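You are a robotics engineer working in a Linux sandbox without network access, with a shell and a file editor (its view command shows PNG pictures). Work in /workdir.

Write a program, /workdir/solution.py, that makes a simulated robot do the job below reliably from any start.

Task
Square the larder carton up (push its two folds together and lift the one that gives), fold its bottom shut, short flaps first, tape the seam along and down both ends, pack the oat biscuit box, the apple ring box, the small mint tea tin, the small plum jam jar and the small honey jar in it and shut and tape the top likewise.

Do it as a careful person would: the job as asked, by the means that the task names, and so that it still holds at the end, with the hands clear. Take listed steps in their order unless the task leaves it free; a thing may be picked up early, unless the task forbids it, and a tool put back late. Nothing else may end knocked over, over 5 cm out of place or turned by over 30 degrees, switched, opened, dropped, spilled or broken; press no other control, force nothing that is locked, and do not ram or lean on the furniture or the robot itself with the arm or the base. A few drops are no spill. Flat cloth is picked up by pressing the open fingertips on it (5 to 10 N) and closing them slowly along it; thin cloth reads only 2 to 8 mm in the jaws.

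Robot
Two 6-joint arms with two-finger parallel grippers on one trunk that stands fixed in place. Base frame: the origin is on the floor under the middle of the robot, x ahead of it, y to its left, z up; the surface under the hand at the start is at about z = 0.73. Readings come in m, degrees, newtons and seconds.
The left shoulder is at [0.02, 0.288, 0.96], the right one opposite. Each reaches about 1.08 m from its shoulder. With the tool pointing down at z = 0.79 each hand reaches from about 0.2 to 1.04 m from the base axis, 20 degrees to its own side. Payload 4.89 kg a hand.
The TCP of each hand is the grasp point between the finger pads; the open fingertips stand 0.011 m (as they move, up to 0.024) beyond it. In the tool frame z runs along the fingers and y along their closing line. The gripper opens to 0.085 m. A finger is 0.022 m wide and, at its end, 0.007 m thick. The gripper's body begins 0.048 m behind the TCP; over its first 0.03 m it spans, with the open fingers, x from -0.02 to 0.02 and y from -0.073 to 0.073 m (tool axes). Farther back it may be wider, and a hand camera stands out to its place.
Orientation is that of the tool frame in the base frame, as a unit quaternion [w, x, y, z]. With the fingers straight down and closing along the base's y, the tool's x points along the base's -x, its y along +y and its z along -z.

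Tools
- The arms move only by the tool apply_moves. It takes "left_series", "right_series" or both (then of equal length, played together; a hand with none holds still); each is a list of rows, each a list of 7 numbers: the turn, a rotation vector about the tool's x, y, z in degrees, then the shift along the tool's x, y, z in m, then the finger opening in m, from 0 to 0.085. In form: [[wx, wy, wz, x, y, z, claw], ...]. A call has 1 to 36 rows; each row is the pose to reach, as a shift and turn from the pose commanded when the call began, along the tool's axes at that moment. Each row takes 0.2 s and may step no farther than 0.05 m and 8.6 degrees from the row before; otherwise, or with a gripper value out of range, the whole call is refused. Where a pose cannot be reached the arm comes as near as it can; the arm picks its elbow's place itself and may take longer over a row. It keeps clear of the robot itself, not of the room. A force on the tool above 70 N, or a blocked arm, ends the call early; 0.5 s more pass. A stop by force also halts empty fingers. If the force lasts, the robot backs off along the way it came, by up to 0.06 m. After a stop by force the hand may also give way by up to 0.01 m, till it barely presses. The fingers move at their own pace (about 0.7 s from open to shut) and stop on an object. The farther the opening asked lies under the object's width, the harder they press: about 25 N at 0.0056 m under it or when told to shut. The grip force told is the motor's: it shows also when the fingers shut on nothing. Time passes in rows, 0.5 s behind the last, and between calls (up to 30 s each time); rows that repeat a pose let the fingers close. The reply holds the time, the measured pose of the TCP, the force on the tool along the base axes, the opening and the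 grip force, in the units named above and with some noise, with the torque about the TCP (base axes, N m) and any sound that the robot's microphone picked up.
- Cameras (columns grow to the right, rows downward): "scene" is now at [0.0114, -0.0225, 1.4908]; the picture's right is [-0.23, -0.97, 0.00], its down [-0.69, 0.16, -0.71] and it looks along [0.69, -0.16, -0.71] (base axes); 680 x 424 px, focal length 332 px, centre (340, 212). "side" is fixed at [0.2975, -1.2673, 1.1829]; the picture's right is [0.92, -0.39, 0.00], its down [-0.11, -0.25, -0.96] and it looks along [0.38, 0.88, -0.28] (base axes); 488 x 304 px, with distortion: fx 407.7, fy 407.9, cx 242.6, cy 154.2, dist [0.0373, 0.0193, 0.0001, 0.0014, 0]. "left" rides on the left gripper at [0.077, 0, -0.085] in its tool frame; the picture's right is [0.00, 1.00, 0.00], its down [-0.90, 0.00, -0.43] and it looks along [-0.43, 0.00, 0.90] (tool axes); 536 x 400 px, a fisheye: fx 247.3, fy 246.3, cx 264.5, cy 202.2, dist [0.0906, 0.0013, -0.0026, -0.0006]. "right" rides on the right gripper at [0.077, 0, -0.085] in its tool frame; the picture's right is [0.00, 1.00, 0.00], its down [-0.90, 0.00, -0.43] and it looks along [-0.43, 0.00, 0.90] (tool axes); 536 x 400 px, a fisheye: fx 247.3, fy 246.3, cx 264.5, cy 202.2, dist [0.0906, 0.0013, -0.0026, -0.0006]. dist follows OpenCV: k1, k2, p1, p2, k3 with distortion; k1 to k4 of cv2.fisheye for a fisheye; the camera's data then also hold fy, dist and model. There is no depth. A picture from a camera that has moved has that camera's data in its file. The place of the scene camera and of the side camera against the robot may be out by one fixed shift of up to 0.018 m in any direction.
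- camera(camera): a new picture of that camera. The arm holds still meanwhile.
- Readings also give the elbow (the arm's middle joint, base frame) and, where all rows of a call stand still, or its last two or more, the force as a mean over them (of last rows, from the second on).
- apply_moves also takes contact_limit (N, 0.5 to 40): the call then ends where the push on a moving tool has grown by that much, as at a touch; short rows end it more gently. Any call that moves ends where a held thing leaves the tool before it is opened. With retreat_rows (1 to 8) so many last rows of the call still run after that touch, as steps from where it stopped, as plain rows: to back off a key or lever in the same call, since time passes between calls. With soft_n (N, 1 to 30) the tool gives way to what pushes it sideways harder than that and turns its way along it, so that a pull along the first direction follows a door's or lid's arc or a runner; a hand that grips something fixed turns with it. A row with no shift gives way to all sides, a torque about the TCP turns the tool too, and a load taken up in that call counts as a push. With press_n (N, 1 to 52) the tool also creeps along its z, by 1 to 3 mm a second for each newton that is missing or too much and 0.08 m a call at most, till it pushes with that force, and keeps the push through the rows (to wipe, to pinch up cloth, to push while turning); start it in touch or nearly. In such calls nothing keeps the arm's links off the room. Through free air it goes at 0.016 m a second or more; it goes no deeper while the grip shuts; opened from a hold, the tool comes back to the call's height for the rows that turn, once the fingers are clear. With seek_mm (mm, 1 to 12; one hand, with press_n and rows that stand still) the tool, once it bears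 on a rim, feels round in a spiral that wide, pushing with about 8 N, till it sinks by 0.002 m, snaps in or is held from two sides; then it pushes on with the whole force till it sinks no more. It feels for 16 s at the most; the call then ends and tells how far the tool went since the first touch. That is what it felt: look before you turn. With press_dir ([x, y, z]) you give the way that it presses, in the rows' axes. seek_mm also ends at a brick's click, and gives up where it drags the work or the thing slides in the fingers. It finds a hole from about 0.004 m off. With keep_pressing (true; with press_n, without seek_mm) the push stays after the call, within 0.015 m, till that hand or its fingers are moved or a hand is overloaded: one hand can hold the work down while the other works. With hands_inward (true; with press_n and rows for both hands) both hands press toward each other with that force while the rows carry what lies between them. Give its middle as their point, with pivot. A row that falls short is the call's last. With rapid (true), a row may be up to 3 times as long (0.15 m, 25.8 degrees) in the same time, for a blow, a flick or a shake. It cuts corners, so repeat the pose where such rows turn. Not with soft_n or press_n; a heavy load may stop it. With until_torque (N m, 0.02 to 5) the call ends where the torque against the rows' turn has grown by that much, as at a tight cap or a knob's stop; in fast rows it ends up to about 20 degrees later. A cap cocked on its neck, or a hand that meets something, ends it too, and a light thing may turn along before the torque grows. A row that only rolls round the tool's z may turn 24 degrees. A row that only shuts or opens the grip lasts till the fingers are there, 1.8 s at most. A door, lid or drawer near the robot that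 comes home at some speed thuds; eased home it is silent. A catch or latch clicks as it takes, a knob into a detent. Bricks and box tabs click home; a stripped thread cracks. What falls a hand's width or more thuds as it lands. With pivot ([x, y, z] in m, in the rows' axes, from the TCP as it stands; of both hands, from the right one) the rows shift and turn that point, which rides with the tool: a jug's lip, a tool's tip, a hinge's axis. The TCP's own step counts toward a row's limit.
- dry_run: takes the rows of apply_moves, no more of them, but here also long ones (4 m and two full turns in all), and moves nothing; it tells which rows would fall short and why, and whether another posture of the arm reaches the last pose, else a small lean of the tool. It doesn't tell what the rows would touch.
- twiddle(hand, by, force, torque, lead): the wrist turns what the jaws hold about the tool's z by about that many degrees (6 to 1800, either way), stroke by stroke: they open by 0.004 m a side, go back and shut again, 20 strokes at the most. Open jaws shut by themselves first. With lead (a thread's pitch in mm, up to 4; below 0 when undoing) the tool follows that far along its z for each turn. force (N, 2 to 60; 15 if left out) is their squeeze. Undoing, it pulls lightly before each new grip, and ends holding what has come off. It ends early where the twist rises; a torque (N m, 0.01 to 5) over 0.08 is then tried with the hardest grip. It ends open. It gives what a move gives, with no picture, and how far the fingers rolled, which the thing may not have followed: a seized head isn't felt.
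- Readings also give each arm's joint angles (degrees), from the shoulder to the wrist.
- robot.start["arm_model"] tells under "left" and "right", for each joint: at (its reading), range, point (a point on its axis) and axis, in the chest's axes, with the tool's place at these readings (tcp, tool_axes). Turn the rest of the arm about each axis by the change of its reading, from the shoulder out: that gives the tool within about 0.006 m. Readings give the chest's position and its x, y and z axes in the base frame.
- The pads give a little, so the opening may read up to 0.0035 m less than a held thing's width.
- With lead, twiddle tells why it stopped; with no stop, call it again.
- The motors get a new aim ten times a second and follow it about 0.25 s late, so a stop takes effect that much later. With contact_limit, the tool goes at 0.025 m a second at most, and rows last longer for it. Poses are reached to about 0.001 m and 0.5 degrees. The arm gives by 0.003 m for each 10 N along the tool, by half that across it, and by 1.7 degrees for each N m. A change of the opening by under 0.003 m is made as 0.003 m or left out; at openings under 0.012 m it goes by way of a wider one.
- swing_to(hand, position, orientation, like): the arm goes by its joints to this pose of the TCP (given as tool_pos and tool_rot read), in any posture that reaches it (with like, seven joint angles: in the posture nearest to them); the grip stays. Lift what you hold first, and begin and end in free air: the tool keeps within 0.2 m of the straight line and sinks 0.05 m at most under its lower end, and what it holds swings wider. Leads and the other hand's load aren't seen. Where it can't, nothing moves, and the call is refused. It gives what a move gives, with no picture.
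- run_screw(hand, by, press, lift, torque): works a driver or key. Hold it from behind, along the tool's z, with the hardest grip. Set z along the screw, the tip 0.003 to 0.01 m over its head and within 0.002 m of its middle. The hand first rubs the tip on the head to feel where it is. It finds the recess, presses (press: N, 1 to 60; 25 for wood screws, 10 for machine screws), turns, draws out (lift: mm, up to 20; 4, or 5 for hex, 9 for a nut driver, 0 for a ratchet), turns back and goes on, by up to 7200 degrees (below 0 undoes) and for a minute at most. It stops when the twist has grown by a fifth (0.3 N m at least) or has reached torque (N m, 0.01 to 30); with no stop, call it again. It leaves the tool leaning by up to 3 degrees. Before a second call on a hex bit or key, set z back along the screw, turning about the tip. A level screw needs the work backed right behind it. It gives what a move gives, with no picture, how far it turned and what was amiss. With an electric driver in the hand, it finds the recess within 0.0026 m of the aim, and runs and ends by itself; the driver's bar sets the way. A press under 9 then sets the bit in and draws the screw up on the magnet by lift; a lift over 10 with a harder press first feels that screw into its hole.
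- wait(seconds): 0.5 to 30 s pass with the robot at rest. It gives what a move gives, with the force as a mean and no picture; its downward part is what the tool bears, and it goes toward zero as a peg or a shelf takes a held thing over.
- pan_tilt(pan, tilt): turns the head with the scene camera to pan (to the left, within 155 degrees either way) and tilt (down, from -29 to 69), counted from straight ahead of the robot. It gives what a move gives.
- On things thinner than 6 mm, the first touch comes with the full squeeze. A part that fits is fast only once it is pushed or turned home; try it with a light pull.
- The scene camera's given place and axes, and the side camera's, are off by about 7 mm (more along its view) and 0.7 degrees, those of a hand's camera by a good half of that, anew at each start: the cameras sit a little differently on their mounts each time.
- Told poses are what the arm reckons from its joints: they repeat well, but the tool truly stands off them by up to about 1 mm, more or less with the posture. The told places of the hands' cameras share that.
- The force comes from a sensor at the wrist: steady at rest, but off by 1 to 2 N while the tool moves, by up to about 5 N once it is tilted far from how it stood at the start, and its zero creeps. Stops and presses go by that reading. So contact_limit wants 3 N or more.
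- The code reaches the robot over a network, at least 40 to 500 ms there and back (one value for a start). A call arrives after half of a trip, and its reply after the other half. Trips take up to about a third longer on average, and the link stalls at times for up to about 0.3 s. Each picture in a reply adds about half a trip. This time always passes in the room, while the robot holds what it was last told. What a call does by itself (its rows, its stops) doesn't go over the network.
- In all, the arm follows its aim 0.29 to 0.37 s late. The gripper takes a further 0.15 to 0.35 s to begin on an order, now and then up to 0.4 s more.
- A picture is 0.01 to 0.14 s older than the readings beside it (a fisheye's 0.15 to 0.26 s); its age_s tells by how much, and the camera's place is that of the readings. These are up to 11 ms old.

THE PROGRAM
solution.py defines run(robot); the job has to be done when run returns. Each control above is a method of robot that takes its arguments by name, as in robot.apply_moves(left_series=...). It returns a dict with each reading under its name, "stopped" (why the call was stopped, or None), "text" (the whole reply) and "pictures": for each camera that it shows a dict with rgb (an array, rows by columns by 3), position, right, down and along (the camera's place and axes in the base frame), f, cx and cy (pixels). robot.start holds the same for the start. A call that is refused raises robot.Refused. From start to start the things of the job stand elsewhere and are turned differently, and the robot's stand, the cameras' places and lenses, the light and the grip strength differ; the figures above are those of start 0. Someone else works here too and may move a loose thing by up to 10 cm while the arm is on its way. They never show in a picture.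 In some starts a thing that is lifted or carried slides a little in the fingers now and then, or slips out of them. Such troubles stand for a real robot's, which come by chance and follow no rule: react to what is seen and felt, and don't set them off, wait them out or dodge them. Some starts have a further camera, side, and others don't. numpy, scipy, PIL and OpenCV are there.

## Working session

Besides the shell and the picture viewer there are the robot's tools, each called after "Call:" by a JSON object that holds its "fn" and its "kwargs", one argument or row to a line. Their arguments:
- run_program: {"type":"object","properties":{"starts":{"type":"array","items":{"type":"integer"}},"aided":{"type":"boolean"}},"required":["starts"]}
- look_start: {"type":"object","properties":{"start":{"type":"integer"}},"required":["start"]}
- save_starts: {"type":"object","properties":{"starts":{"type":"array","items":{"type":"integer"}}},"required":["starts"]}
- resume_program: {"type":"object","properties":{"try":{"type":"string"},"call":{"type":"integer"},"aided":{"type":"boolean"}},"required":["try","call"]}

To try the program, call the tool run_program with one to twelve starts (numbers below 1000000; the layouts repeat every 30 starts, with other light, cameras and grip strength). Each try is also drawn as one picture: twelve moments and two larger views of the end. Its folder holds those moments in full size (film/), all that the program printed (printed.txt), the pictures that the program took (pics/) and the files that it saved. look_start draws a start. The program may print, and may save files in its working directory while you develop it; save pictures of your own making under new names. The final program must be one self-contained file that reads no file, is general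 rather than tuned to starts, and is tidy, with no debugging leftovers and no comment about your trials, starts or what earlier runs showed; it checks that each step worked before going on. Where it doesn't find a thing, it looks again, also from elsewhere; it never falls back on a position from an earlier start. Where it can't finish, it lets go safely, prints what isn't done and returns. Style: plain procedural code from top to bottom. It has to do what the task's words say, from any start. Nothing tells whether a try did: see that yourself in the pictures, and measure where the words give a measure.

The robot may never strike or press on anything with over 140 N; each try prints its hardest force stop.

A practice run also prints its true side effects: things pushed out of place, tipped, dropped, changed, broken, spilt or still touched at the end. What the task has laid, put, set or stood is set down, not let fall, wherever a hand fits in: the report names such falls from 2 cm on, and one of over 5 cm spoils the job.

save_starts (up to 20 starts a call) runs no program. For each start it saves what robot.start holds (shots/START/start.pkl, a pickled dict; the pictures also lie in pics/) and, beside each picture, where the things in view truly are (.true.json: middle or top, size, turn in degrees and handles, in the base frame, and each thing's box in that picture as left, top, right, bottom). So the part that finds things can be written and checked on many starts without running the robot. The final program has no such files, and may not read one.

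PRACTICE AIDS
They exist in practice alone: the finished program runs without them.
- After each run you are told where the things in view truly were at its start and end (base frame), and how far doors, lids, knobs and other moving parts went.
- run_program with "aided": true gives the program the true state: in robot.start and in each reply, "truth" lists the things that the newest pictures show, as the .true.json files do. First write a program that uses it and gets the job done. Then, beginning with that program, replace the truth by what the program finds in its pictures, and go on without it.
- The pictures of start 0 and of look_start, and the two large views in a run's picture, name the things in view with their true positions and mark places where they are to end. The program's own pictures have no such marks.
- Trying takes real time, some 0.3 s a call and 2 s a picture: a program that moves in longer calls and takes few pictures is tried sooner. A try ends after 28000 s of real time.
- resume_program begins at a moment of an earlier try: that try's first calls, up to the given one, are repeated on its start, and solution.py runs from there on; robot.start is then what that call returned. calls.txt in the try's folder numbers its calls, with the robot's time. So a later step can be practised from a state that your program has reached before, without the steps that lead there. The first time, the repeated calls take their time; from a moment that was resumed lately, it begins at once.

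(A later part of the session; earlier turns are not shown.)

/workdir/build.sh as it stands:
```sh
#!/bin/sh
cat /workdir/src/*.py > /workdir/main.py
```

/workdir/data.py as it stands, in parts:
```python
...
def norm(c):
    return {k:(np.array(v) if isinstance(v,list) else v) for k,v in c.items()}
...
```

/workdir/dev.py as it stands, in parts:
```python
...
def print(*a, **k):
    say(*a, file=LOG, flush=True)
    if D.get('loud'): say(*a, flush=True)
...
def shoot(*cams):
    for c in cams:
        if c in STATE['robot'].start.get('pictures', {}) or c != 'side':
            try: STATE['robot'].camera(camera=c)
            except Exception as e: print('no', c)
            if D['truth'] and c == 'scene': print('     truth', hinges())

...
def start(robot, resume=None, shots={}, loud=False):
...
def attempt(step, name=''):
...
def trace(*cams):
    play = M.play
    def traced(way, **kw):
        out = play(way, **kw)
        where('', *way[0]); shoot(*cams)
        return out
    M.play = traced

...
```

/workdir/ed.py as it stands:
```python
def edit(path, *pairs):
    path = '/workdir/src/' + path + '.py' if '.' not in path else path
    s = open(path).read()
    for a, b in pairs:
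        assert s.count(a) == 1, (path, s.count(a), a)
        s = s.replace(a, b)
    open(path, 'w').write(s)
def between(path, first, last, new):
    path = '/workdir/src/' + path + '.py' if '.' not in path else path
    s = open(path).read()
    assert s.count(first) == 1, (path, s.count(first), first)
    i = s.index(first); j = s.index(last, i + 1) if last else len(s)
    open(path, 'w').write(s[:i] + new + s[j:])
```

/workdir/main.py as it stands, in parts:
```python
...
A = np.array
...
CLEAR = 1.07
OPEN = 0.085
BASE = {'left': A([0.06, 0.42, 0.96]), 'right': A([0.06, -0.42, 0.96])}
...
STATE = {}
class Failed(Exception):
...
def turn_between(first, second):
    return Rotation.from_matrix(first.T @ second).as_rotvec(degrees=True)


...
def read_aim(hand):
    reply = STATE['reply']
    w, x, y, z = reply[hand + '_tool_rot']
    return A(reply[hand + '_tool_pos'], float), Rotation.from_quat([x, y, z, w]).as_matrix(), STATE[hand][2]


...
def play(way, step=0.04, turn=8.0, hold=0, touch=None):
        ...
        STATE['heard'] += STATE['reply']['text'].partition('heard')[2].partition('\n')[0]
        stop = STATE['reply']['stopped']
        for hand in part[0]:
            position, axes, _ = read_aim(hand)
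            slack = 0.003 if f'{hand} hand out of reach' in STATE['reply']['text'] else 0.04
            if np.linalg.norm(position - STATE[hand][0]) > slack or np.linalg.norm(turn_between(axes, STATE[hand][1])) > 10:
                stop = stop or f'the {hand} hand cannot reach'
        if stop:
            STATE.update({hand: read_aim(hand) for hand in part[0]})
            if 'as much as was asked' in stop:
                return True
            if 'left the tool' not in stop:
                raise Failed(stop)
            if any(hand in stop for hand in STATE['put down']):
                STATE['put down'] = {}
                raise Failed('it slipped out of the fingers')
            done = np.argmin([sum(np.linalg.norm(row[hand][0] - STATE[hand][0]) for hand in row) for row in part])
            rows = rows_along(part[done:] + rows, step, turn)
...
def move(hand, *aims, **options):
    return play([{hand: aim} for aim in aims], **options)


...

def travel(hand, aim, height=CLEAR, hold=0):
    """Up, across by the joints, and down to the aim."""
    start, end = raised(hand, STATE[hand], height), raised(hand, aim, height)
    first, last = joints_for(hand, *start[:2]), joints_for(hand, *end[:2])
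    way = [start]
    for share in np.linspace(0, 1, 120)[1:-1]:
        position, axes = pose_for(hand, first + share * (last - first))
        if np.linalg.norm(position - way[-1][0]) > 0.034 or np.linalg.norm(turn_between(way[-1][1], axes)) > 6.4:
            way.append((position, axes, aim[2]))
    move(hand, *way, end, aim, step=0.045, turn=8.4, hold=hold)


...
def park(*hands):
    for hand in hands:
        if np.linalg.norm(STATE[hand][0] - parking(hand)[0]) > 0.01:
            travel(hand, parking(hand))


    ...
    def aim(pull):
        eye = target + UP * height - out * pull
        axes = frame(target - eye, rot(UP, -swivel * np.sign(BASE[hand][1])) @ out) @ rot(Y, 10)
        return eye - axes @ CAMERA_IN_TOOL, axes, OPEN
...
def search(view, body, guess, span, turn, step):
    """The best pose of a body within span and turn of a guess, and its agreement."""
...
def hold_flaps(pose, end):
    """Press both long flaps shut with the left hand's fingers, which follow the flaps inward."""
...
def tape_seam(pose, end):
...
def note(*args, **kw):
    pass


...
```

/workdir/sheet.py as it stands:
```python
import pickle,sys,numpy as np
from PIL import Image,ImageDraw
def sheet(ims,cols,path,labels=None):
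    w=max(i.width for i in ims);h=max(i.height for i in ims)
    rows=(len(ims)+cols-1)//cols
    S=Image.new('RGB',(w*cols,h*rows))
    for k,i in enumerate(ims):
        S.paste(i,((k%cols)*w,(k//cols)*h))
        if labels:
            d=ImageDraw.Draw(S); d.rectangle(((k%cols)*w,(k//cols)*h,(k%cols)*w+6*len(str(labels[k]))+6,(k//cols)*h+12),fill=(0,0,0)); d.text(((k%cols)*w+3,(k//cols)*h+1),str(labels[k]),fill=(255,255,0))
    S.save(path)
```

View /tmp/v.png

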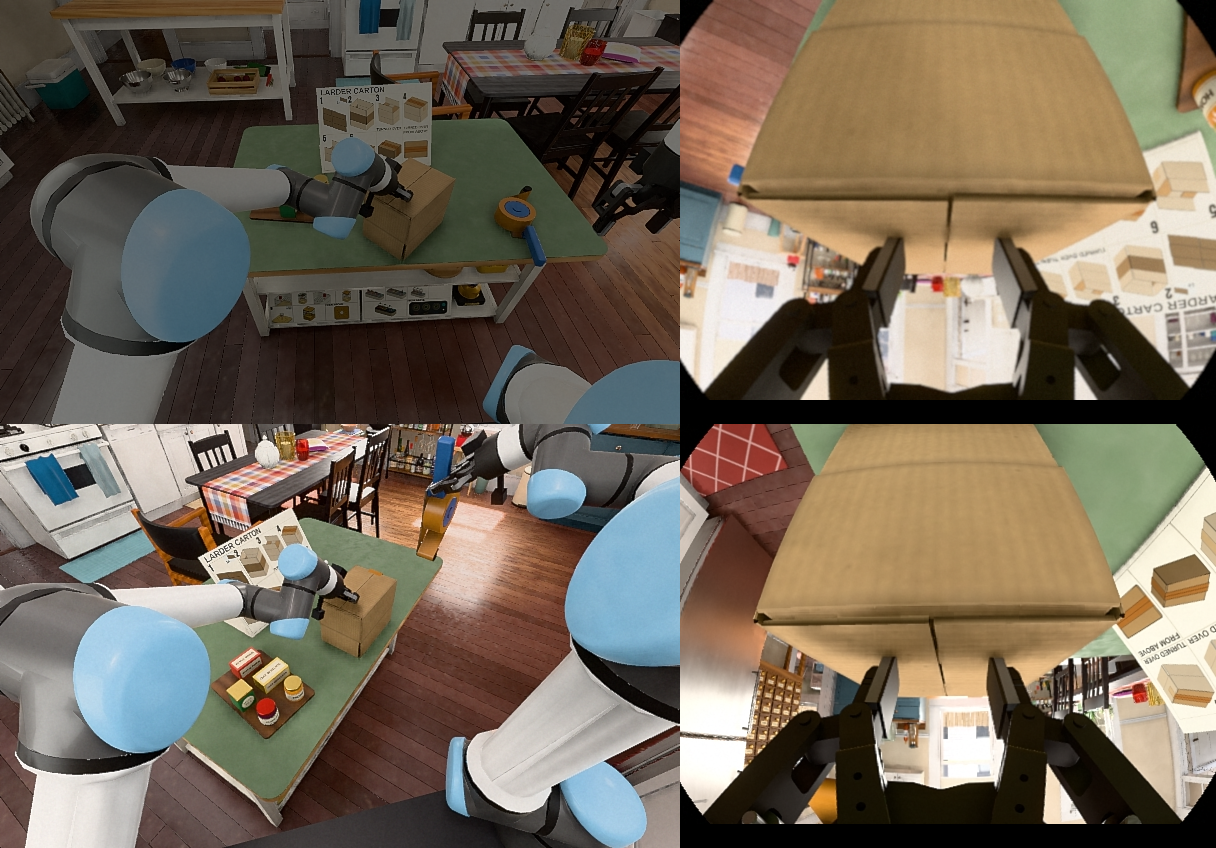

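```bash
cd /workdir && cat > rolls.py <<'E'
import sys, re, glob
for d in sorted(glob.glob(f'/workdir/runs/{sys.argv[1]}*')):
    out = ''
    for l in open(d + '/log.txt'):
        m = re.search(r'in hand: (\S+) \[(\S+) (\S+) (\S+)\]', l)
        if m: out += f' H({float(m[1]):.0f},{float(m[2]):.0f},{float(m[3]):.0f},{float(m[4]):.0f})'
        if 'gun in hand' in l: out += '\n' + d[-2:].strip('t').rjust(2)
        m = re.search(r'roll: \((\S+) (\S+) (\S+) (\S+) ([^ )]+)[^)]*\) \[(\S+) (\S+) (\S+)\] (\S+) \[.*?\]\s*(heard: .*)?', l)
        if m:
            f = float(m[3]); push = {0: float(m[6]), 90: float(m[8]), 180: -float(m[6])}[int(f)]
            if m[1] in ('0.095',): continue
            w = float(m[9]) * 1000
            out += f" {'FTN'[int(f // 90)]}{push:.0f}" + (f'w{w:.1f}' if w > 22.6 else '') + ('s' if m[10] and 'snap' in m[10] else '')
        if 'FAILED' in l and 'tape' in l: out += ' !!'
    print(out, end='')
print()
E
python rolls.py 057; grep -h "grip:" runs/057*/log.txt | grep -v gun | awk '{print $5}' | tr '\n' ' ' | cut -c1-500
cat > solution.py <<'E'
import sys
sys.path.insert(0, '/workdir')
import dev
from main import *
import main as M

def run(robot):
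    dev.start(robot, ('057_start19', 105), loud=True)
    for h in BASE:
        STATE[h] = (None, None, OPEN); STATE[h] = read_aim(h)
    pose = A([0.7161, -0.2473, -45.8])
    park('right')
    dev.trace()
    dev.attempt(lambda: hold_flaps(pose, 'bottom'))
    print(STATE['reply']['text'])
    dev.shoot('side')
E
```

```text
 1 H(38,-57,-18,0) F7w22.7 F2w22.7 F7w22.7 F4w22.7 F6w22.7 T-0w22.7 T6w22.7 T9w22.7 T8w22.7 T8w22.7 T8w22.7 T2w22.7 T10w22.7 T8w22.7 T6w22.7 T10w22.7 T7w22.7 T-1w22.7 N6 N7 N7 N5 N7s H(37,-58,-15,-0)
 1 H(40,-54,-18,1) F6w22.7 F7w22.7s T-0w22.7 T7w22.7 T9w22.7 T8w22.7 T9w22.7 T6w22.7 T2w22.7 T10w22.7 T7 T9 T-1w22.7 N7 N10 N6 N9s N6 N8s H(38,-55,-16,1)
11 H(41,-54,-20,-0) F8 F4 F8 T-1 T9 T8 T10 T6 T7 T8 T10 T1 N0 N3 N5 N6 N4 N7s H(39,-55,-17,-2) !! !! !! !!
 2 H(40,-53,-19,2) F7 F4 F7 T1 T7 T10 T9 T9 T7 T3 T10 T8 T8 T10 T-0 N5 N6 N7 N6 N8s H(39,-53,-17,1)
 2 H(40,-52,-19,-0) F7 F4 F9s T-0 T6 T9 T8 T9 T7 T3 T10 T8 T9 T8 T0 N5 N8 N8s N6 N7s H(39,-52,-17,-1)
20 H(43,-55,-19,-0) F6 F6w23.2 T3 T8 T10 T9 T7 T5 T10 T8 T10 T0 N1 N3 N5 N8 N5 N8w22.7s H(42,-55,-18,-1)
20 H(42,-55,-19,-3) F6 F6w22.7s T2 T7 T9 T9 T7 T6 T8 T10 T8 T-1 N4 N6 N8s N4 N8s H(40,-56,-17,-4)
21 H(39,-58,-20,4) F8 F4 F8 T2 T7 T9 T10 T9 T7 T4 T9 T9 T9 T1 N2 N4 N6 N7 N4 N6s H(40,-60,-19,2)
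21 H(41,-54,-20,-4) F7w22.8 F4w22.8 F8w22.8s T2w22.8 T9w22.8 T10w22.8 T9w22.8 T7w22.8 T4w22.8 T10w22.8 T9 T10 T7 T1 N1 N4w22.8 N5 N7s N4 N7s H(39,-55,-18,-4)
23 H(41,-54,-20,0) F6 F5w23.2 T9 T11 T10 T11 T8 T9 T6 T4 T10 T10 T10 T2 N1 N4 N6 N6 N4w22.8 N6w22.8s H(40,-56,-17,-2)
28 H(39,-55,-18,4) F6 F5w23.2 !! H(38,-57,-19,8) !!
28 H(42,-52,-19,0) F5 F6w23.2 T0 T5 T9 T7 T9 T7 T4 T9 T8 T6w23.6 T9w23.6 T-2 N7 N8 N10 N7w22.8 N11w22.8s H(40,-58,-19,0)
28 H(42,-57,-19,-1) F5 F5w23.2s T6 T8 T9 T8 T7 T1 T12 T8 T7 T6w23.2 T10w23.6 T-3 N7 N9 N6 N9s N6 N8s H(39,-59,-17,2)
29 H(40,-53,-20,-2) F6 F6w23.7 T3 T8 T10 T9 T8 T9 T10 T9 T2 N2 N4 N6 N6 N4w22.7 N7w22.7s H(39,-53,-16,-4)
29 H(40,-51,-19,-1) F7 F3 F6w23.7s T4 T8 T11 T8 T8 T7 T11 T8 T10 T3 N1 N4 N6 N7w22.7s N4w22.7 N7w22.7s H(40,-52,-18,-3)
 3 H(42,-56,-18,0) F7 F5 T3 T8 T10 T9 T7 T4 T10 T9 T9 T-0 N4 N6 N8 N6 N8w22.8s H(41,-55,-15,-4)
 7 H(41,-55,-21,0) F7 F4 F7w22.9 T2 T12 T10 T9 T9 T8 !! H(42,-64,-21,-1)
 7 H(42,-54,-22,-2) F8 F4 F7w22.9 T2 T8 T9 T10 T7 !! H(41,-56,-22,0)
 7 H(41,-53,-22,-0) F7 F4 F7w22.9 T1 T7 T9 T10 T10 T7 T5 T9 T10 T10 T0 N1 N4 N5 N8 N5 N6s H(39,-54,-19,-1)
 7 H(41,-53,-22,-1) F8 F4 F7w22.9s T1 T8 T10 T9 T7 T9 T10 T10 T0 N0 N3 N5 N7s N4 N7s H(39,-54,-19,-2)
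 9 H(40,-53,-19,-1) F8 F4 F8 T-0 T8 T8 T9 T7 T3 T10 T8 T10 T-0 N7 N10 N6 N9 N8 N8s H(39,-54,-17,-2)
 9 H(40,-52,-19,-2) F8s F4s F7 T-1 T5 T9 T10 T8 T6 T3 T9 T9 T9 T-0 N8 N9 N7 N8s N7 N7s H(39,-52,-17,-3)
16.2 30.0 29.6 0.1 39.2 38.4 18.1 34.5 30.9 32.2 32.1 32.8 32.0 32.2 31.7 32.3 32.2 32.4 31.8 32.6 31.6 19.9 33.2 34.2 33.6 38.7 15.3 15.3 19.9 25.3 25.4 20.0 25.0 25.6 0.1 20.9 22.6 22.8 38.0 38.2 39.9 40.2 39.6 23.3 40.0 40.4 20.4 0 13.5 13.5 18.0 18.5 17.7 14.2 21.7 22.6 22.5 22.6 22.7 13.6 13.2 23.4 24.0 24.1 1.1 0.7 1.9 15.6 17.8 23.0 22.4 22.8 14.4 14.0 24.0 24.1 31.6 32.1 19.3 23.6 31.3 
```

Call:
{"fn": "resume_program", "kwargs": {
  "try": "057_start19",
  "call": 130,
  "aided": false
}}

```text
start 19: the program ran to its end; ended at 470 s after 4 calls; force stops 0; side effects: lp carton back bottom is still touched; lp carton front bottom is still touched; picture: runs/058_start19/film.png
truly, at the start (base frame, m): larder carton middle [0.715, -0.219, 0.732], turned -65.0 degrees; oat biscuit box middle [0.898, 0.099, 0.761], turned -9.0 degrees; larder carton inside top [0.674, -0.238, 0.808], turned -65.0 degrees; apple ring box middle [0.89, 0.192, 0.765], turned -9.0 degrees; small mint tea tin middle [0.795, 0.115, 0.774], turned -9.0 degrees; small plum jam jar middle [0.796, 0.024, 0.771], turned -9.0 degrees; small honey jar middle [0.891, 0.01, 0.771], turned -9.0 degrees; larder carton back bottom flap middle [0.697, -0.392, 0.741], turned to 0.0 degrees (shut 90.0, open 0.0); larder carton right bottom flap middle [0.716, -0.423, 0.734], turned to -0.0 degrees (shut 90.0, open 0.0); larder carton back wall middle [0.778, -0.355, 0.741], turned to 178.0 degrees (shut 90.0, open 0.0); larder carton right wall middle [0.793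, -0.387, 0.734], turned to 2.0 degrees (shut 90.0, open 0.0); larder carton front bottom flap middle [0.634, -0.256, 0.732], turned to 0.0 degrees (shut 90.0, open 0.0); larder carton left bottom flap middle [0.623, -0.223, 0.738], turned to 0.0 degrees (shut 90.0, open 0.0); blue tape gun middle [0.757, -0.596, 0.759], turned 1.0 degrees; larder carton back top flap middle [0.859, -0.318, 0.741], turned to 0.0 degrees (shut 90.0, open 0.0); larder carton right top flap middle [0.87, -0.351, 0.734], turned to -0.0 degrees (shut 90.0, open 0.0)
truly, at the end (base frame, m): larder carton middle [0.773, -0.194, 0.856], turned 133.0 degrees; oat biscuit box middle [0.898, 0.099, 0.761], turned -9.0 degrees; larder carton inside top [0.717, -0.247, 0.901], turned 133.0 degrees; apple ring box middle [0.89, 0.192, 0.765], turned -9.0 degrees; small mint tea tin middle [0.795, 0.115, 0.774], turned -9.0 degrees; small plum jam jar middle [0.796, 0.024, 0.771], turned -9.0 degrees; small honey jar middle [0.891, 0.01, 0.771], turned -9.0 degrees; larder carton right bottom flap middle [0.666, -0.193, 0.903], turned to 90.0 degrees (shut 90.0, open 0.0); larder carton right wall middle [0.64, -0.166, 0.856], turned to 89.9 degrees (shut 90.0, open 0.0); larder carton front bottom flap middle [0.745, -0.22, 0.907], turned to 90.3 degrees (shut 90.0, open 0.0); larder carton back bottom flap middle [0.689, -0.274, 0.907], turned to 90.3 degrees (shut 90.0, open 0.0); larder carton back wall middle [0.661, -0.3, 0.856], turned to 90.1 degrees (shut 90.0, open 0.0); larder carton left bottom flap middle [0.768, -0.301, 0.903], turned to 90.0 degrees (shut 90.0, open 0.0); larder carton right top flap middle [0.64, -0.166, 0.772], turned to -0.0 degrees (shut 90.0, open 0.0); larder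 carton front top flap middle [0.772, -0.195, 0.768], turned to 1.1 degrees (shut 90.0, open 0.0); larder carton back top flap middle [0.662, -0.299, 0.768], turned to 0.9 degrees (shut 90.0, open 0.0)
truly, parts that move: larder carton back bottom flap turns from 90 (shut) to 0 (open) degrees: 0 at the start, -6.7 to 90.3 on the way, 90.3 at the end; larder carton right bottom flap turns from 90 (shut) to 0 (open) degrees: -0 at the start, -0 to 108.8 on the way, 90 at the end; larder carton back wall turns from 90 (shut) to 0 (open) degrees: 178 at the start, 45 to 178 on the way, 90.1 at the end; larder carton right wall turns from 90 (shut) to 0 (open) degrees: 2 at the start, 2 to 135 on the way, 89.9 at the end; larder carton front bottom flap turns from 90 (shut) to 0 (open) degrees: 0 at the start, 0 to 90.3 on the way, 90.3 at the end; larder carton left bottom flap turns from 90 (shut) to 0 (open) degrees: 0 at the start, 0 to 133.6 on the way, 90 at the end; larder carton back top flap turns from 90 (shut) to 0 (open) degrees: 0 at the start, -2.3 to 2 on the way, 0.9 at the end; larder carton right top flap turns from 90 (shut) to 0 (open) degrees: -0 at the start, -0 to -0 on the way, -0 at the end
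  #107  left p=[0.671 -0.196 1.0] err=[3.1 1.7 0.1474] rot=[-0.1496 -0.1164 -0.2616] F=[1.8 0.9 2.5] w=0.0853 q=[ 34  39   0  76 154  83  -8]
  #108  left p=[0.6674 -0.1917 0.9338] err=[3.6 1.8 5.0] rot=[-0.2333 -0.3147 -0.231] F=[2.1 0.5 11.1] w=0.048 q=[ 34  43   0  81 163  83  -9]
  #109  left p=[0.6674 -0.1919 0.9302] err=[3.6 1.6 9.4] rot=[-0.2388 -0.6065 -0.294] F=[1.4 0.7 17.9] w=0.0484 q=[ 34  43   0  81 164  83  -9]
  #109 470s long flaps held: 15.4 [1.4 0.7 17.9] 
time_s: 469.7
left_tool_pos: [0.6674, -0.1919, 0.9302]
left_tool_rot: [0.32, 0.362, 0.865, -0.134]
left_contact_force: [1.4, 0.7, 17.9]
left_mean force: [1.38, 0.84, 17.47]
left_wrist_torque: [0.01, 0.4, -0.19]
left_width: 0.0484
left_grip_force: 2.1
left_joint angles: [34.2, 43.2, 0.0, 81.0, 164.3, 82.7, -8.6]
left_elbow: [0.2971, 0.2511, 1.27]
right_tool_pos: [0.3602, -0.5054, 1.1057]
right_tool_rot: [0.0, -0.002, 1.0, 0.001]
right_contact_force: [-0.1, 0.0, 0.2]
right_mean force: [-0.35, -0.19, 0.16]
right_wrist_torque: [0.0, -0.02, 0.0]
right_width: 0.0849
right_grip_force: 0.0
right_joint angles: [-41.3, -29.5, 0.0, 116.9, 87.3, 90.0, -41.6]
right_elbow: [-0.092, -0.277, 1.3301]
left joints allow a turn about the tool's z of: [160.0, -180.0]
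chest position: [-0.0004, 0.0, 0.96]
chest axes: [[1.0, 0.0, 0.0004], [0.0, 1.0, -0.0001], [-0.0004, 0.0001, 1.0]]
head pan, tilt: [-3.2, 44.2]
```

```bash
cd /workdir && sed -n 114,121p runs/057_start28/calls.txt; python - <<'E'
from ed import edit
edit('a_base', ("            STATE.update({hand: read_aim(hand) for hand in part[0]})\n", "            STATE.update({hand: read_aim(hand) for hand in (BASE if STATE['reply']['stopped'] else part[0])})\n"),
 ("    move(hand, *way, end, aim, step=0.045, turn=8.4, hold=hold)\n", """    move(hand, *way, end, aim, step=0.045, turn=8.4, hold=2)
    position, axes, _ = read_aim(hand)
    note('arrived', hand, (position - aim[0]) * 1000, turn_between(axes, aim[1]))
    if np.linalg.norm(position - aim[0]) > 0.0025 or np.linalg.norm(turn_between(axes, aim[1])) > 0.6:
        STATE[hand] = read_aim(hand)
        move(hand, aim, hold=2)
"""), ("def travel(hand, aim, height=CLEAR, hold=0):\n    \"\"\"Up, across by the joints, and down to the aim.\"\"\"",
 "def travel(hand, aim, height=CLEAR):\n    \"\"\"Up, across by the joints, and down to the aim. There, in free air, any drift of the commanded pose is taken out.\"\"\""))
import re, glob
for f in glob.glob('/workdir/src/*.py'):
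    s = open(f).read()
    t = re.sub(r'(?m)^( *travel\(.*), hold=\d\)$', r'\1)', s)
    open(f, 'w').write(t)
E
./build.sh; grep -n "travel(" main.py | cut -c1-150
cat > solution.py <<'E'
import sys
sys.path.insert(0, '/workdir')
import dev
from main import *
import main as M

def run(robot):
    kw = dev.start(robot, ('057_start28', 105), loud=True)
    roll0 = M.roll
    def roll(*st):
        if len(st) > 5:
            for s in [(st[0][0], -0.012, *st[0][2:]), (st[0][0], -0.005, *st[0][2:]), *st]:
                try: roll0(s)
                finally:
                    print(STATE['reply']['right_wrist_torque']); dev.shoot('right', 'side')
            raise SystemExit
        roll0(*st)
    M.roll = roll
    M.lift_off = lambda: None
    try: dev.attempt(lambda: tape_seam(kw['pose'], 'bottom'))
    except SystemExit: pass
E
```

```text
114 384.1 s apply_moves
115 386.4 s apply_moves
116 388.6 s apply_moves
117 391.9 s apply_moves
118 394.1 s apply_moves
119 397.7 s apply_moves
120 400.8 s apply_moves
121 400.8 s camera
241:def travel(hand, aim, height=CLEAR):
265:            travel(hand, parking(hand))
318:    travel(hand, first_in_reach(hand, map(aim, np.arange(0, 0.5, 0.02)), lambda a: [a]))
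596:        travel(hand, finger(hand, folds[hand] - 0.009 * inward[hand] + 0.1 * UP, tilt), 0.95)
690:    travel('right', way[0])
726:        travel(hand, clamp(0, 0.018, 0.02, choice)[hand])
785:        travel(hand, on_face(hand, 0, 0.025, lean, tilt), MIDDLE[end] + 0.17)
806:        travel('left', shifted(on_edge(start, lean, 0.03), -0.04 * ex))
824:        travel('right', shifted(keeper, 0.1 * UP), MIDDLE[end] + 0.2)
906:    travel('right', shifted(grasp, -0.07 * grasp[1][:, 2] + 0.02 * UP), 0.95)
957:    travel('left', holder(lean, 45, 0.045))
1197:    travel(hand, (*shifted(grasp_of(name, pose, stand, yaw, lean), 0.08 * UP)[:2], OPEN))
1225:    travel(hand, shifted(aim, 0.03 * UP), max(1.0, STATE[hand][0][2]))
1246:    travel('right', aim(0.19))
```

Call:
{"fn": "resume_program", "kwargs": {
  "try": "057_start28",
  "call": 105,
  "aided": false
}}

```text
start 28: the program ran to its end; ended at 409 s after 30 calls; force stops 0; side effects: lp carton back bottom is still touched; lp carton front bottom is still touched; lp gun is still touched; picture: runs/059_start28/film.png
truly, at the start (base frame, m): larder carton middle [0.706, -0.169, 0.732], turned -30.0 degrees; oat biscuit box middle [0.575, 0.062, 0.761], turned -53.0 degrees; larder carton inside top [0.684, -0.207, 0.808], turned -30.0 degrees; apple ring box middle [0.634, 0.133, 0.765], turned -53.0 degrees; small mint tea tin middle [0.513, 0.145, 0.774], turned -53.0 degrees; small plum jam jar middle [0.449, 0.08, 0.771], turned -53.0 degrees; small honey jar middle [0.507, 0.003, 0.771], turned -53.0 degrees; larder carton left bottom flap middle [0.633, -0.225, 0.738], turned to 0.0 degrees (shut 90.0, open 0.0); larder carton front bottom flap middle [0.662, -0.246, 0.732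], turned to 0.0 degrees (shut 90.0, open 0.0); larder carton back bottom flap middle [0.792, -0.32, 0.741], turned to 0.0 degrees (shut 90.0, open 0.0); larder carton left wall middle [0.675, -0.151, 0.738], turned to 2.0 degrees (shut 90.0, open 0.0); larder goods board middle [0.55, 0.095, 0.735], turned -53.0 degrees; larder carton back wall middle [0.836, -0.243, 0.741], turned to 178.0 degrees (shut 90.0, open 0.0); larder carton right bottom flap middle [0.824, -0.334, 0.734], turned to -0.0 degrees (shut 90.0, open 0.0); larder carton left top flap middle [0.717, -0.077, 0.738], turned to 0.0 degrees (shut 90.0, open 0.0); larder carton front top flap middle [0.75, -0.092, 0.732], turned to 0.0 degrees (shut 90.0, open 0.0)
truly, at the end (base frame, m): larder carton middle [0.792, -0.192, 0.856], turned 133.0 degrees; oat biscuit box middle [0.575, 0.062, 0.761], turned -53.0 degrees; larder carton inside top [0.735, -0.244, 0.901], turned 133.0 degrees; apple ring box middle [0.634, 0.133, 0.765], turned -53.0 degrees; small mint tea tin middle [0.513, 0.145, 0.774], turned -53.0 degrees; small plum jam jar middle [0.449, 0.08, 0.771], turned -53.0 degrees; small honey jar middle [0.507, 0.003, 0.771], turned -53.0 degrees; larder carton right bottom flap middle [0.685, -0.189, 0.903], turned to 90.0 degrees (shut 90.0, open 0.0); larder carton right wall middle [0.659, -0.161, 0.856], turned to 89.6 degrees (shut 90.0, open 0.0); blue tape gun middle [0.825, -0.343, 1.068], turned -50.0 degrees; larder carton back bottom flap middle [0.706, -0.269, 0.907], turned to 90.3 degrees (shut 90.0, open 0.0); larder carton front bottom flap middle [0.763, -0.218, 0.907], turned to 90.3 degrees (shut 90.0, open 0.0); larder carton back wall middle [0.678, -0.295,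 0.856], turned to 90.4 degrees (shut 90.0, open 0.0); larder carton left bottom flap middle [0.785, -0.298, 0.903], turned to 90.0 degrees (shut 90.0, open 0.0); larder carton right top flap middle [0.659, -0.161, 0.772], turned to -0.0 degrees (shut 90.0, open 0.0); larder carton front top flap middle [0.791, -0.193, 0.768], turned to 1.6 degrees (shut 90.0, open 0.0)
truly, parts that move: larder carton left bottom flap turns from 90 (shut) to 0 (open) degrees: 0 at the start, 0 to 126.5 on the way, 90 at the end; larder carton front bottom flap turns from 90 (shut) to 0 (open) degrees: 0 at the start, -1.2 to 90.3 on the way, 90.3 at the end; larder carton back bottom flap turns from 90 (shut) to 0 (open) degrees: 0 at the start, -7 to 90.3 on the way, 90.3 at the end; larder carton left wall turns from 90 (shut) to 0 (open) degrees: 2 at the start, 2 to 134.8 on the way, 89.6 at the end; larder carton back wall turns from 90 (shut) to 0 (open) degrees: 178 at the start, 45.2 to 178 on the way, 90.4 at the end; larder carton right bottom flap turns from 90 (shut) to 0 (open) degrees: -0 at the start, -0 to 112.1 on the way, 90 at the end; larder carton left top flap turns from 90 (shut) to 0 (open) degrees: 0 at the start, 0 to 0 on the way, 0 at the end; larder carton front top flap turns from 90 (shut) to 0 (open) degrees: 0 at the start, 0 to 5 on the way, 1.6 at the end
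  #107 370s in hand: 39.4 [-55.5 -18.3 4.4] 0.8406 
  #109 374s seam: -0.0005 0.8322 tape -0.004 0.65 
  #111 379s roll: (0.095 0 90 28 7) [-0.5468 -0.3178 4.5] 0.022 [0 -36.5 0] 
  #112 380s roll: (0.095 0 90 28 7) [-0.7807 0.0217 7.7] 0.022 [0 -36.5 -1.8] 
  #116 388s roll: (0.1134 -0.058 0 -20 5) [4.8 0.8006 0.5] 0.0224 [0 3.5 -2.3] 
  #117 392s roll: (0.1134 -0.023 0 -20 8) [4.2 0.1254 -0.8] 0.0232 [-0.3167 3.5 -2.3]  heard: rip
  #118 393s roll: (0.1134 -0.012 0 -20.0 7.5) [3.9 -0.1085 -1.4] 0.0232 [-0.3167 3.5 -2.3]  heard: rip
[-0.68, -0.58, -0.25]
  #120 395s roll: (0.1134 -0.005 0 -20.0 7.5) [4.1 0.3988 0.7] 0.0232 [-0.3167 3.5 -2.3] 
[-0.67, -0.53, -0.28]
  #122 396s roll: (0.1134 0 0 -20.0 7.5) [1.5 0.0227 1.3] 0.0224 [-0.3167 3.5 -2.3]  heard: rip
[-0.39, -0.2, -0.24]
  #124 398s roll: (0.1134 0 15 -15.0 7.5) [2.1 0.6979 3.5] 0.022 [-0.3167 3.5 -2.3] 
[-0.25, -0.15, -0.22]
  #126 401s roll: (0.1134 0 30 -10.0 7.5) [0.7363 0.684 2.2] 0.022 [-0.3167 3.5 -2.3] 
[-0.11, -0.09, -0.2]
  #128 403s roll: (0.1134 0 45 -5.0 7.5) [0.2379 0.7235 0.8] 0.022 [-0.3167 3.5 -2.3] 
[-0.15, -0.04, -0.2]
  #130 405s roll: (0.1134 0 60 0 7.5) [0.1411 0.0089 1.8] 0.022 [-0.3167 3.5 -2.3] 
[-0.14, -0.12, -0.21]
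  #132 407s roll: (0.1134 0 75 5.0 7.5) [-0.4017 0.7541 1.4] 0.022 [-0.3167 3.5 -2.3] 
[-0.13, -0.18, -0.26]
  #134 409s roll: (0.1134 0 90 10.0 7.5) [-0.8163 0.5863 1.3] 0.022 [-0.3167 3.5 -2.3] 
[-0.22, -0.21, -0.28]
```

```bash
cd /workdir && ls runs/057_start28/film runs/057_start28/pics | tr '\n' ' ' | cut -c1-900; python - <<'E'
from PIL import Image
import glob, os
from sheet import sheet
ims=[];lab=[]
for r,n in (('057_start28',218),('057_start28',230),('057_start28',443),('057_start2',None),('057_start29',None),('057_start7',None)):
    fs=sorted(glob.glob(f'runs/{r}/pics/*right.png'), key=lambda f:int(os.path.basename(f).split('_')[0]))
    f=fs[-1] if n in (None,443) else f'runs/{r}/o_{n}_carton.png'
    ims.append(Image.open(f).convert('RGB')); lab.append(f[5:])
sheet(ims,3,'/tmp/v.png',lab)
E
```

```text
runs/057_start28/film: 00_0s.png 01_38s.png 02_73s.png 03_132s.png 04_235s.png 05_379s.png 06_498s.png 07_688s.png 08_850s.png 09_996s.png 10_1179s.png 11_1389s.png  runs/057_start28/pics: 000_left.json 000_left.png 000_right.json 000_right.png 000_scene.json 000_scene.png 000_side.json 000_side.png 004_scene.json 004_scene.png 007_right.json 007_right.png 009_right.json 009_right.png 014_right.json 014_right.png 017_scene.json 017_scene.png 018_scene.json 018_scene.png 021_right.json 021_right.png 059_right.json 059_right.png 061_right.json 061_right.png 077_right.json 077_right.png 080_right.json 080_right.png 094_right.json 094_right.png 120_right.json 120_right.png 122_right.json 122_right.png 130_right.json 130_right.png 133_right.json 133_right.png 141_right.json 141_right.png 143_left.json 143_left.png 157_scene.json 157_scene.png 158_left.json 158_left.png 159_right.json 159_righ
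```

View /tmp/v.png

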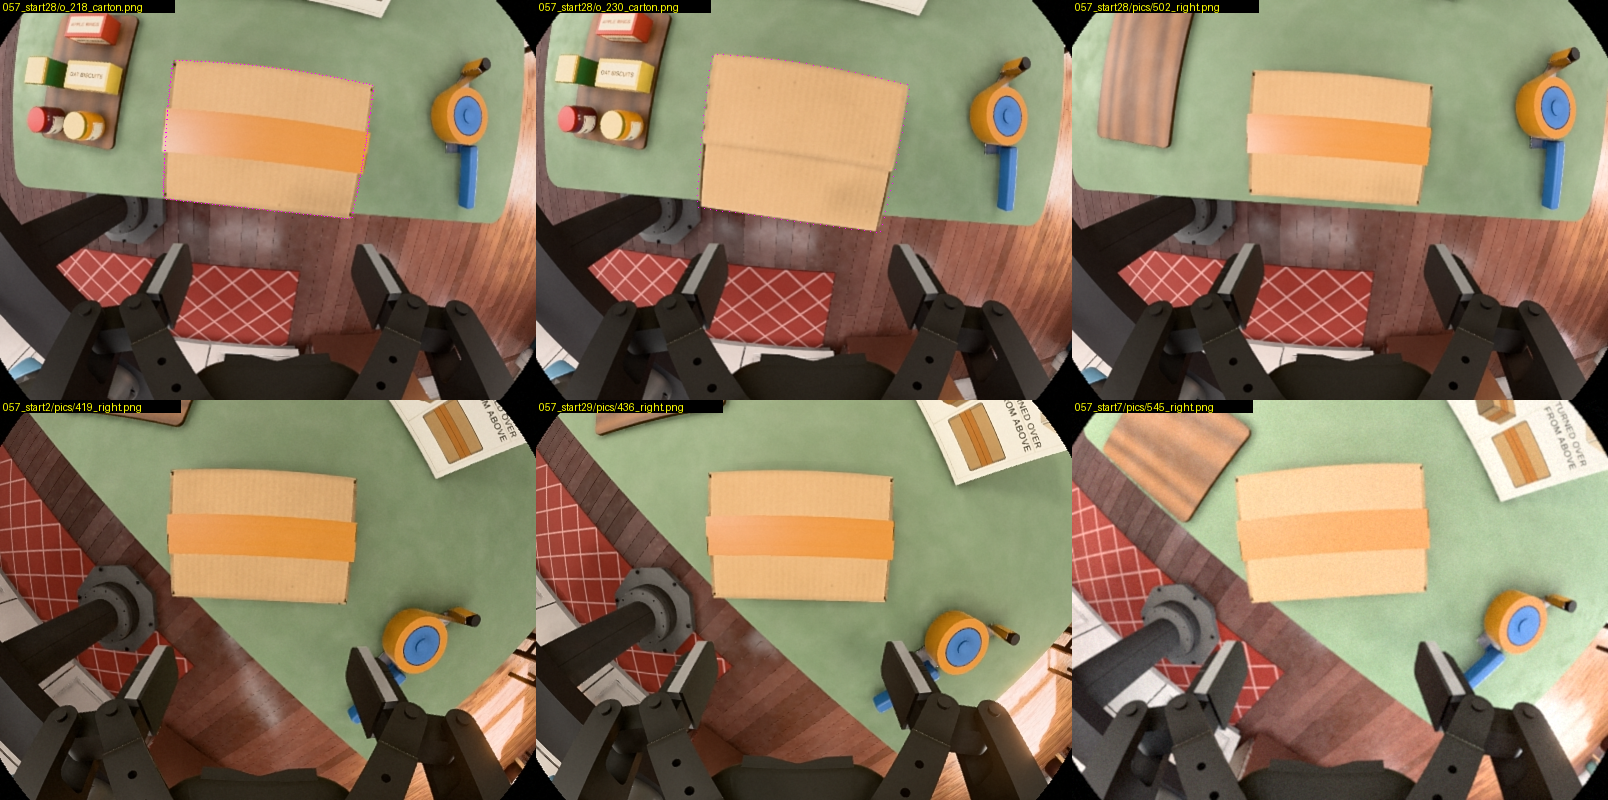

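```bash
cd /workdir && python - <<'E'
from PIL import Image
import glob, os
from sheet import sheet
im=Image.open('runs/057_start29/film.png'); print(im.size)
w,h=im.size
ims=[]
for r in ('057_start29','057_start2'):
    im=Image.open(f'runs/{r}/film.png').convert('RGB'); ims.append(im.crop((0,int(h*0.6),w,h)))
sheet(ims,1,'/tmp/v.png')
E
```

```text
(1280, 1000)
```

View /tmp/v.png

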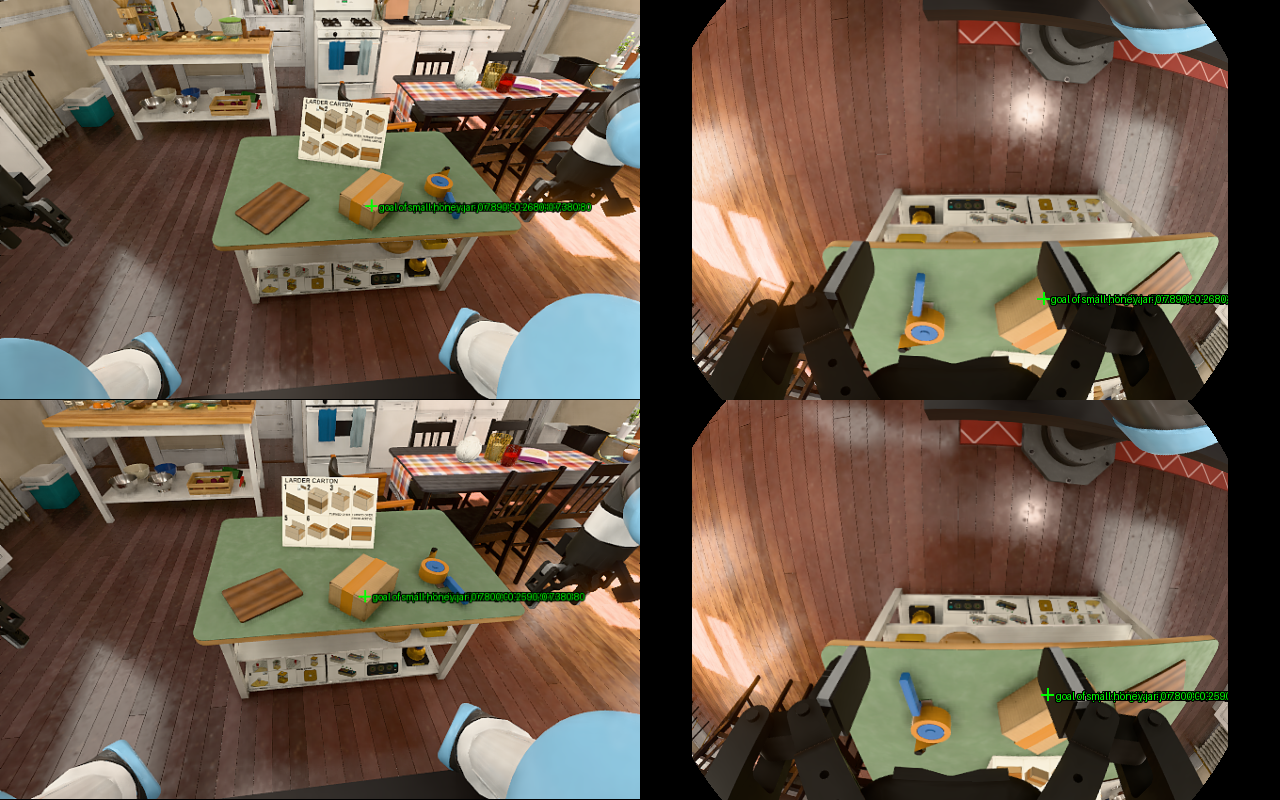

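```bash
cd /workdir && grep -E "FAILED|survey|carton: .*(-4[0-9]\.[0-9]\])|TEXT" runs/057_start7/log.txt | cut -c1-200 | head -12; echo; awk '/== pack the apple/,/== pack the mint/' runs/057_start7/log.txt | grep -v "truth bb\|carton:" | cut -c1-250 | head -20; echo ==== 23; awk '/== pack the oat/,0' runs/057_start23/log.txt | grep -v "truth bb\|carton:"| cut -c1-250 | head -24; echo ==== 3;  awk '/== pack the mint/,0' runs/057_start3/log.txt | grep -v "truth bb\|carton:"| cut -c1-250 | head -20
```

```text
  #13 36s survey: [0.957 -0.6789 -7.1] [0.89 -0.34 -45.0] [0.798 -0.0615 0] 
  #95 346s carton: [0.8992 -0.3362 -48.9] 0.8196 
FAILED at #123 tape the bottom: Failed('the left hand cannot reach') @tape:1128 tape_seam:1102 lay_strip:1076 hold_beside_seam:968 first_in_reach:153
  #147 516s carton: [0.8953 -0.3301 -48.8] 0.7905 
FAILED at #173 tape the bottom: Failed('the left hand cannot reach') @tape:1128 tape_seam:1102 lay_strip:1076 hold_beside_seam:968 first_in_reach:153
  #196 673s carton: [0.8917 -0.3262 -48.5] 0.7832 
  #249 835s carton: [0.8913 -0.3252 -48.7] 0.6938 
  #252 838s carton: [0.8913 -0.3246 -48.8] 0.6417 
  #278 927s carton: [0.8798 -0.3303 -44.7] 0.8872 
  #296 986s carton: [0.8799 -0.3314 -44.9] 0.8475 
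FAILED at #303 pack the apple ring box: Failed('the apple ring box is no longer where it was') @pack:1293 pick:1198
  #310 1027s carton: [0.8792 -0.3314 -44.8] 0.8852 

== pack the apple ring box (call 293, 975s, cpu 57)
     moved  biscuit box by [-0.042 -0.32 -0.003] to [0.828, -0.317, 0.758] 135.0 0
  #298 990s goods: {plum :((0.7798 -0.0874 -2.4) 0.01 1.0), mint :((0.7656 0.0016 0.6542) 0.01 0.96), honey:((0.8756 -0.0868 5.0) 0.01 0.89)} 
  #301 1003s goods: {apple:((0.8476 0.0911 0.9733) 0.01 0.75), plum :((0.7821 -0.0856 -4.3) 0.01 1.0), mint :((0.7674 0.0037 0.7638) 0.01 0.98), honey:((0.877 -0.085 7.3) 0.01 0.93)} 
  #303 1012s close look: apple ring box [0.8442 0.0916 0.374] [-0.0035 0.0005 -0.5993] 0.5004 0.01 
     truth apple ring box [0.847, 0.093, 0.765] 1.0
FAILED at #303 pack the apple ring box: Failed('the apple ring box is no longer where it was') @pack:1293 pick:1198
     truth fbf=90 ftf=1 lbf=90 ltf=0 lw=89 [0.934, -0.275, 0.782] -45.0 90
  #312 1031s goods: {plum :((0.7798 -0.0876 6.2) 0.01 1.0), mint :((0.7656 0.001 0.6458) 0.01 0.91), honey:((0.8757 -0.0871 1.4) 0.01 0.85)} 
  #315 1044s goods: {apple:((0.8477 0.0917 -0.1684) 0.01 0.59), plum :((0.7818 -0.0857 0.0183) 0.01 1.0), mint :((0.7673 0.0036 0.8437) 0.01 0.95), honey:((0.8769 -0.085 2.3) 0.01 0.84)} 
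  #317 1054s close look: apple ring box [0.8486 0.0915 0.2319] [0.0009 -0.0002 0.4003] 0.5478 0.01 
     truth apple ring box [0.847, 0.093, 0.765] 1.0
FAILED at #317 pack the apple ring box: Failed('the apple ring box is no longer where it was') @pack:1293 pick:1198
     truth fbf=90 ftf=1 lbf=90 ltf=0 lw=89 [0.934, -0.275, 0.782] -45.0 90
  #326 1073s goods: {plum :((0.7798 -0.0875 6.6) 0.01 1.0), mint :((0.7659 0.0014 0.5739) 0.01 0.96), honey:((0.8758 -0.0868 3.5) 0.01 0.89)} 
  #329 1086s goods: {apple:((0.8479 0.0915 0.3886) 0.01 0.61), plum :((0.7821 -0.0858 -0.3537) 0.01 1.0), mint :((0.7675 0.0033 0.4804) 0.01 0.95), honey:((0.8771 -0.0852 2.3) 0.01 0.84)} 
  #331 1095s close look: apple ring box [0.8487 0.0915 0.4405] [0.0008 0.0001 0.0519] 0.5737 0.01 
     truth apple ring box [0.847, 0.093, 0.765] 1.0
  #334 1102s grip: 0.0443 17.8 
  #339 1120s set: apple ring box True [-0.0024 -0.0017 -0.0003] [0.4 0.1 0.6] 
==== 23
== pack the oat biscuit box (call 202, 736s, cpu 42)
  #206 745s goods: {apple:((0.8157 0.3591 -1.3) 0.01 0.89), plum :((0.7444 0.1827 2.8) 0.01 1.0), oat b:((0.8358 0.2697 -0.9052) 0.01 0.99), mint :((0.7327 0.2719 -1.1) 0.01 0.91), honey:((0.84 0.1803 4.5) 0.01 0.94)} 
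  #210 764s close look: oat biscuit box [0.8366 0.2729 -1.3] [0.0009 0.0032 -0.414] 0.9717 0.01 
     truth oat biscuit box [0.837, 0.271, 0.761] -1.0
  #213 771s grip: 0.048 20.4 
     moved  biscuit box by [0.004 -0.213 -0.01] to [0.841, 0.058, 0.751] -1.0 0
  #223 808s close look: oat biscuit box [0.8406 0.0576 -0.7121] [0.0006 0.001 0.0821] 0.9042 0 
     truth oat biscuit box [0.841, 0.058, 0.751] -1.0
  #226 815s grip: 0.0424 0 
FAILED at #226 pack the oat biscuit box: Failed('the oat biscuit box is not in the jaws') @pack:1293 pick:1208
     moved  biscuit box by [0.066 -0.064 0] to [0.907, -0.006, 0.751] -1.0 0
  #235 839s goods: {apple:((0.8158 0.3592 -1.3) 0.01 0.89), plum :((0.7447 0.1827 2.0) 0.01 1.0), mint :((0.7327 0.2718 -1.5) 0.01 0.9), honey:((0.8401 0.1803 5.6) 0.01 0.93)} 
  #238 854s goods: {apple:((0.8152 0.3592 -0.943) 0.01 0.87), plum :((0.744 0.1829 4.1) 0.01 1.0), oat b:((0.7328 0.2991 -89.0) 0.01 0.61), honey:((0.8392 0.1809 2.1) 0.01 0.9)} 
  #242 872s close look: oat biscuit box [0.7339 0.3006 -87.9] [0.0011 0.0015 1.1] 0.5222 0.01 
     truth oat biscuit box [0.907, -0.006, 0.751] -1.0
FAILED at #242 pack the oat biscuit box: Failed('the oat biscuit box is no longer where it was') @pack:1294 make_way:1278 move_to_bare_table:1267 pick:1198
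     truth fbf=90 ftf=1 lbf=90 ltf=0 lw=90 [0.843, -0.085, 0.782] -44.0 90
  #251 894s goods: {apple:((0.8158 0.3592 -1.4) 0.01 0.89), plum :((0.7445 0.1829 7.4) 0.01 1.0), mint :((0.7327 0.2719 -1.3) 0.01 0.9), honey:((0.8401 0.1803 6.9) 0.01 0.93)} 
  #254 909s goods: {apple:((0.8148 0.3591 -1.1) 0.01 0.87), plum :((0.7437 0.1829 3.9) 0.01 1.0), oat b:((0.7325 0.2991 -89.5) 0.01 0.63), honey:((0.8391 0.181 10.5) 0.01 0.9)} 
  #258 927s close look: oat biscuit box [0.7339 0.3006 -88.0] [0.0014 0.0015 1.5] 0.5242 0.01 
     truth oat biscuit box [0.907, -0.006, 0.751] -1.0
FAILED at #258 pack the oat biscuit box: Failed('the oat biscuit box is no longer where it was') @pack:1294 make_way:1278 move_to_bare_table:1267 pick:1198
     truth fbf=90 ftf=1 lbf=90 ltf=0 lw=90 [0.843, -0.085, 0.782] -44.0 90
  #267 949s goods: {apple:((0.8156 0.359 -1.3) 0.01 0.89), plum :((0.7447 0.1827 2.8) 0.01 1.0), mint :((0.7325 0.2718 -1.6) 0.01 0.91), honey:((0.8397 0.1802 6.4) 0.01 0.93)} 
==== 3
== pack the mint tea tin (call 247, 806s, cpu 51)
     moved ple ring box by [0.099 -0.367 0.007] to [0.856, -0.287, 0.762] 135.0 0
  #251 815s goods: {plum :((1.0 0.172 5.2) 0.01 1.0), mint :((0.9577 0.1124 33.7) 0.01 0.99), honey:((0.9716 0.2515 10.4) 0.01 0.95)} 
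  #255 830s close look: mint tea tin [0.9526 0.1137 34.4] [-0.0051 0.0013 0.7614] 1.0 0.01 
     truth small mint tea tin [0.957, 0.112, 0.774] 124.0
  #258 836s grip: 0.0508 24.1 
  #260 STOP stopped in row 15 (left hand): the held thing left the tool; the commanded pose is now the measured one
FAILED at #260 pack the mint tea tin: Failed('it slipped out of the fingers') @pack:1294 make_way:1278 move_to_bare_table:1268 set_down:1220 travel:250 move:216 play:209
     moved mint tea tin by [-0.012 -0.183 -0.019] to [0.945, -0.071, 0.755] 164.0 90
     truth btf=-0 fbf=90 ftf=1 lbf=90 ltf=0 lw=89 rtf=-0 rw=89 [0.894, -0.173, 0.782] -45.0 90
  #269 860s goods: {plum :((1.0 0.1721 4.0) 0.01 1.0), mint :((0.9504 -0.0508 -8.0) 0 0.79), honey:((0.9716 0.2512 -2.0) 0.01 0.95)} 
  #272 872s close look: mint tea tin [0.9539 -0.0666 -17.1] [0.0035 -0.0159 -9.1] 0.6107 0 
     truth small mint tea tin [0.945, -0.071, 0.755] 164.0
  #275 STOP stopped in row 4 (right hand): the held thing left the tool; the commanded pose is now the measured one
  #276 880s grip: 0.044 1.1 
FAILED at #276 pack the mint tea tin: Failed('the mint tea tin is not in the jaws') @pack:1293 pick:1208
     moved mint tea tin by [-0.001 -0.009 0] to [0.944, -0.08, 0.755] 165.0 90
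  #285 900s goods: {plum :((1.0 0.1723 -0.5946) 0.01 1.0), mint :((0.9422 -0.0577 -12.6) 0 0.74), honey:((0.9716 0.2516 13.5) 0.01 0.95)} 
  #288 912s close look: mint tea tin [0.9491 -0.0743 -15.5] [0.0069 -0.0165 -2.9] 0.6737 0 
     truth small mint tea tin [0.942, -0.079, 0.755] 165.0
```

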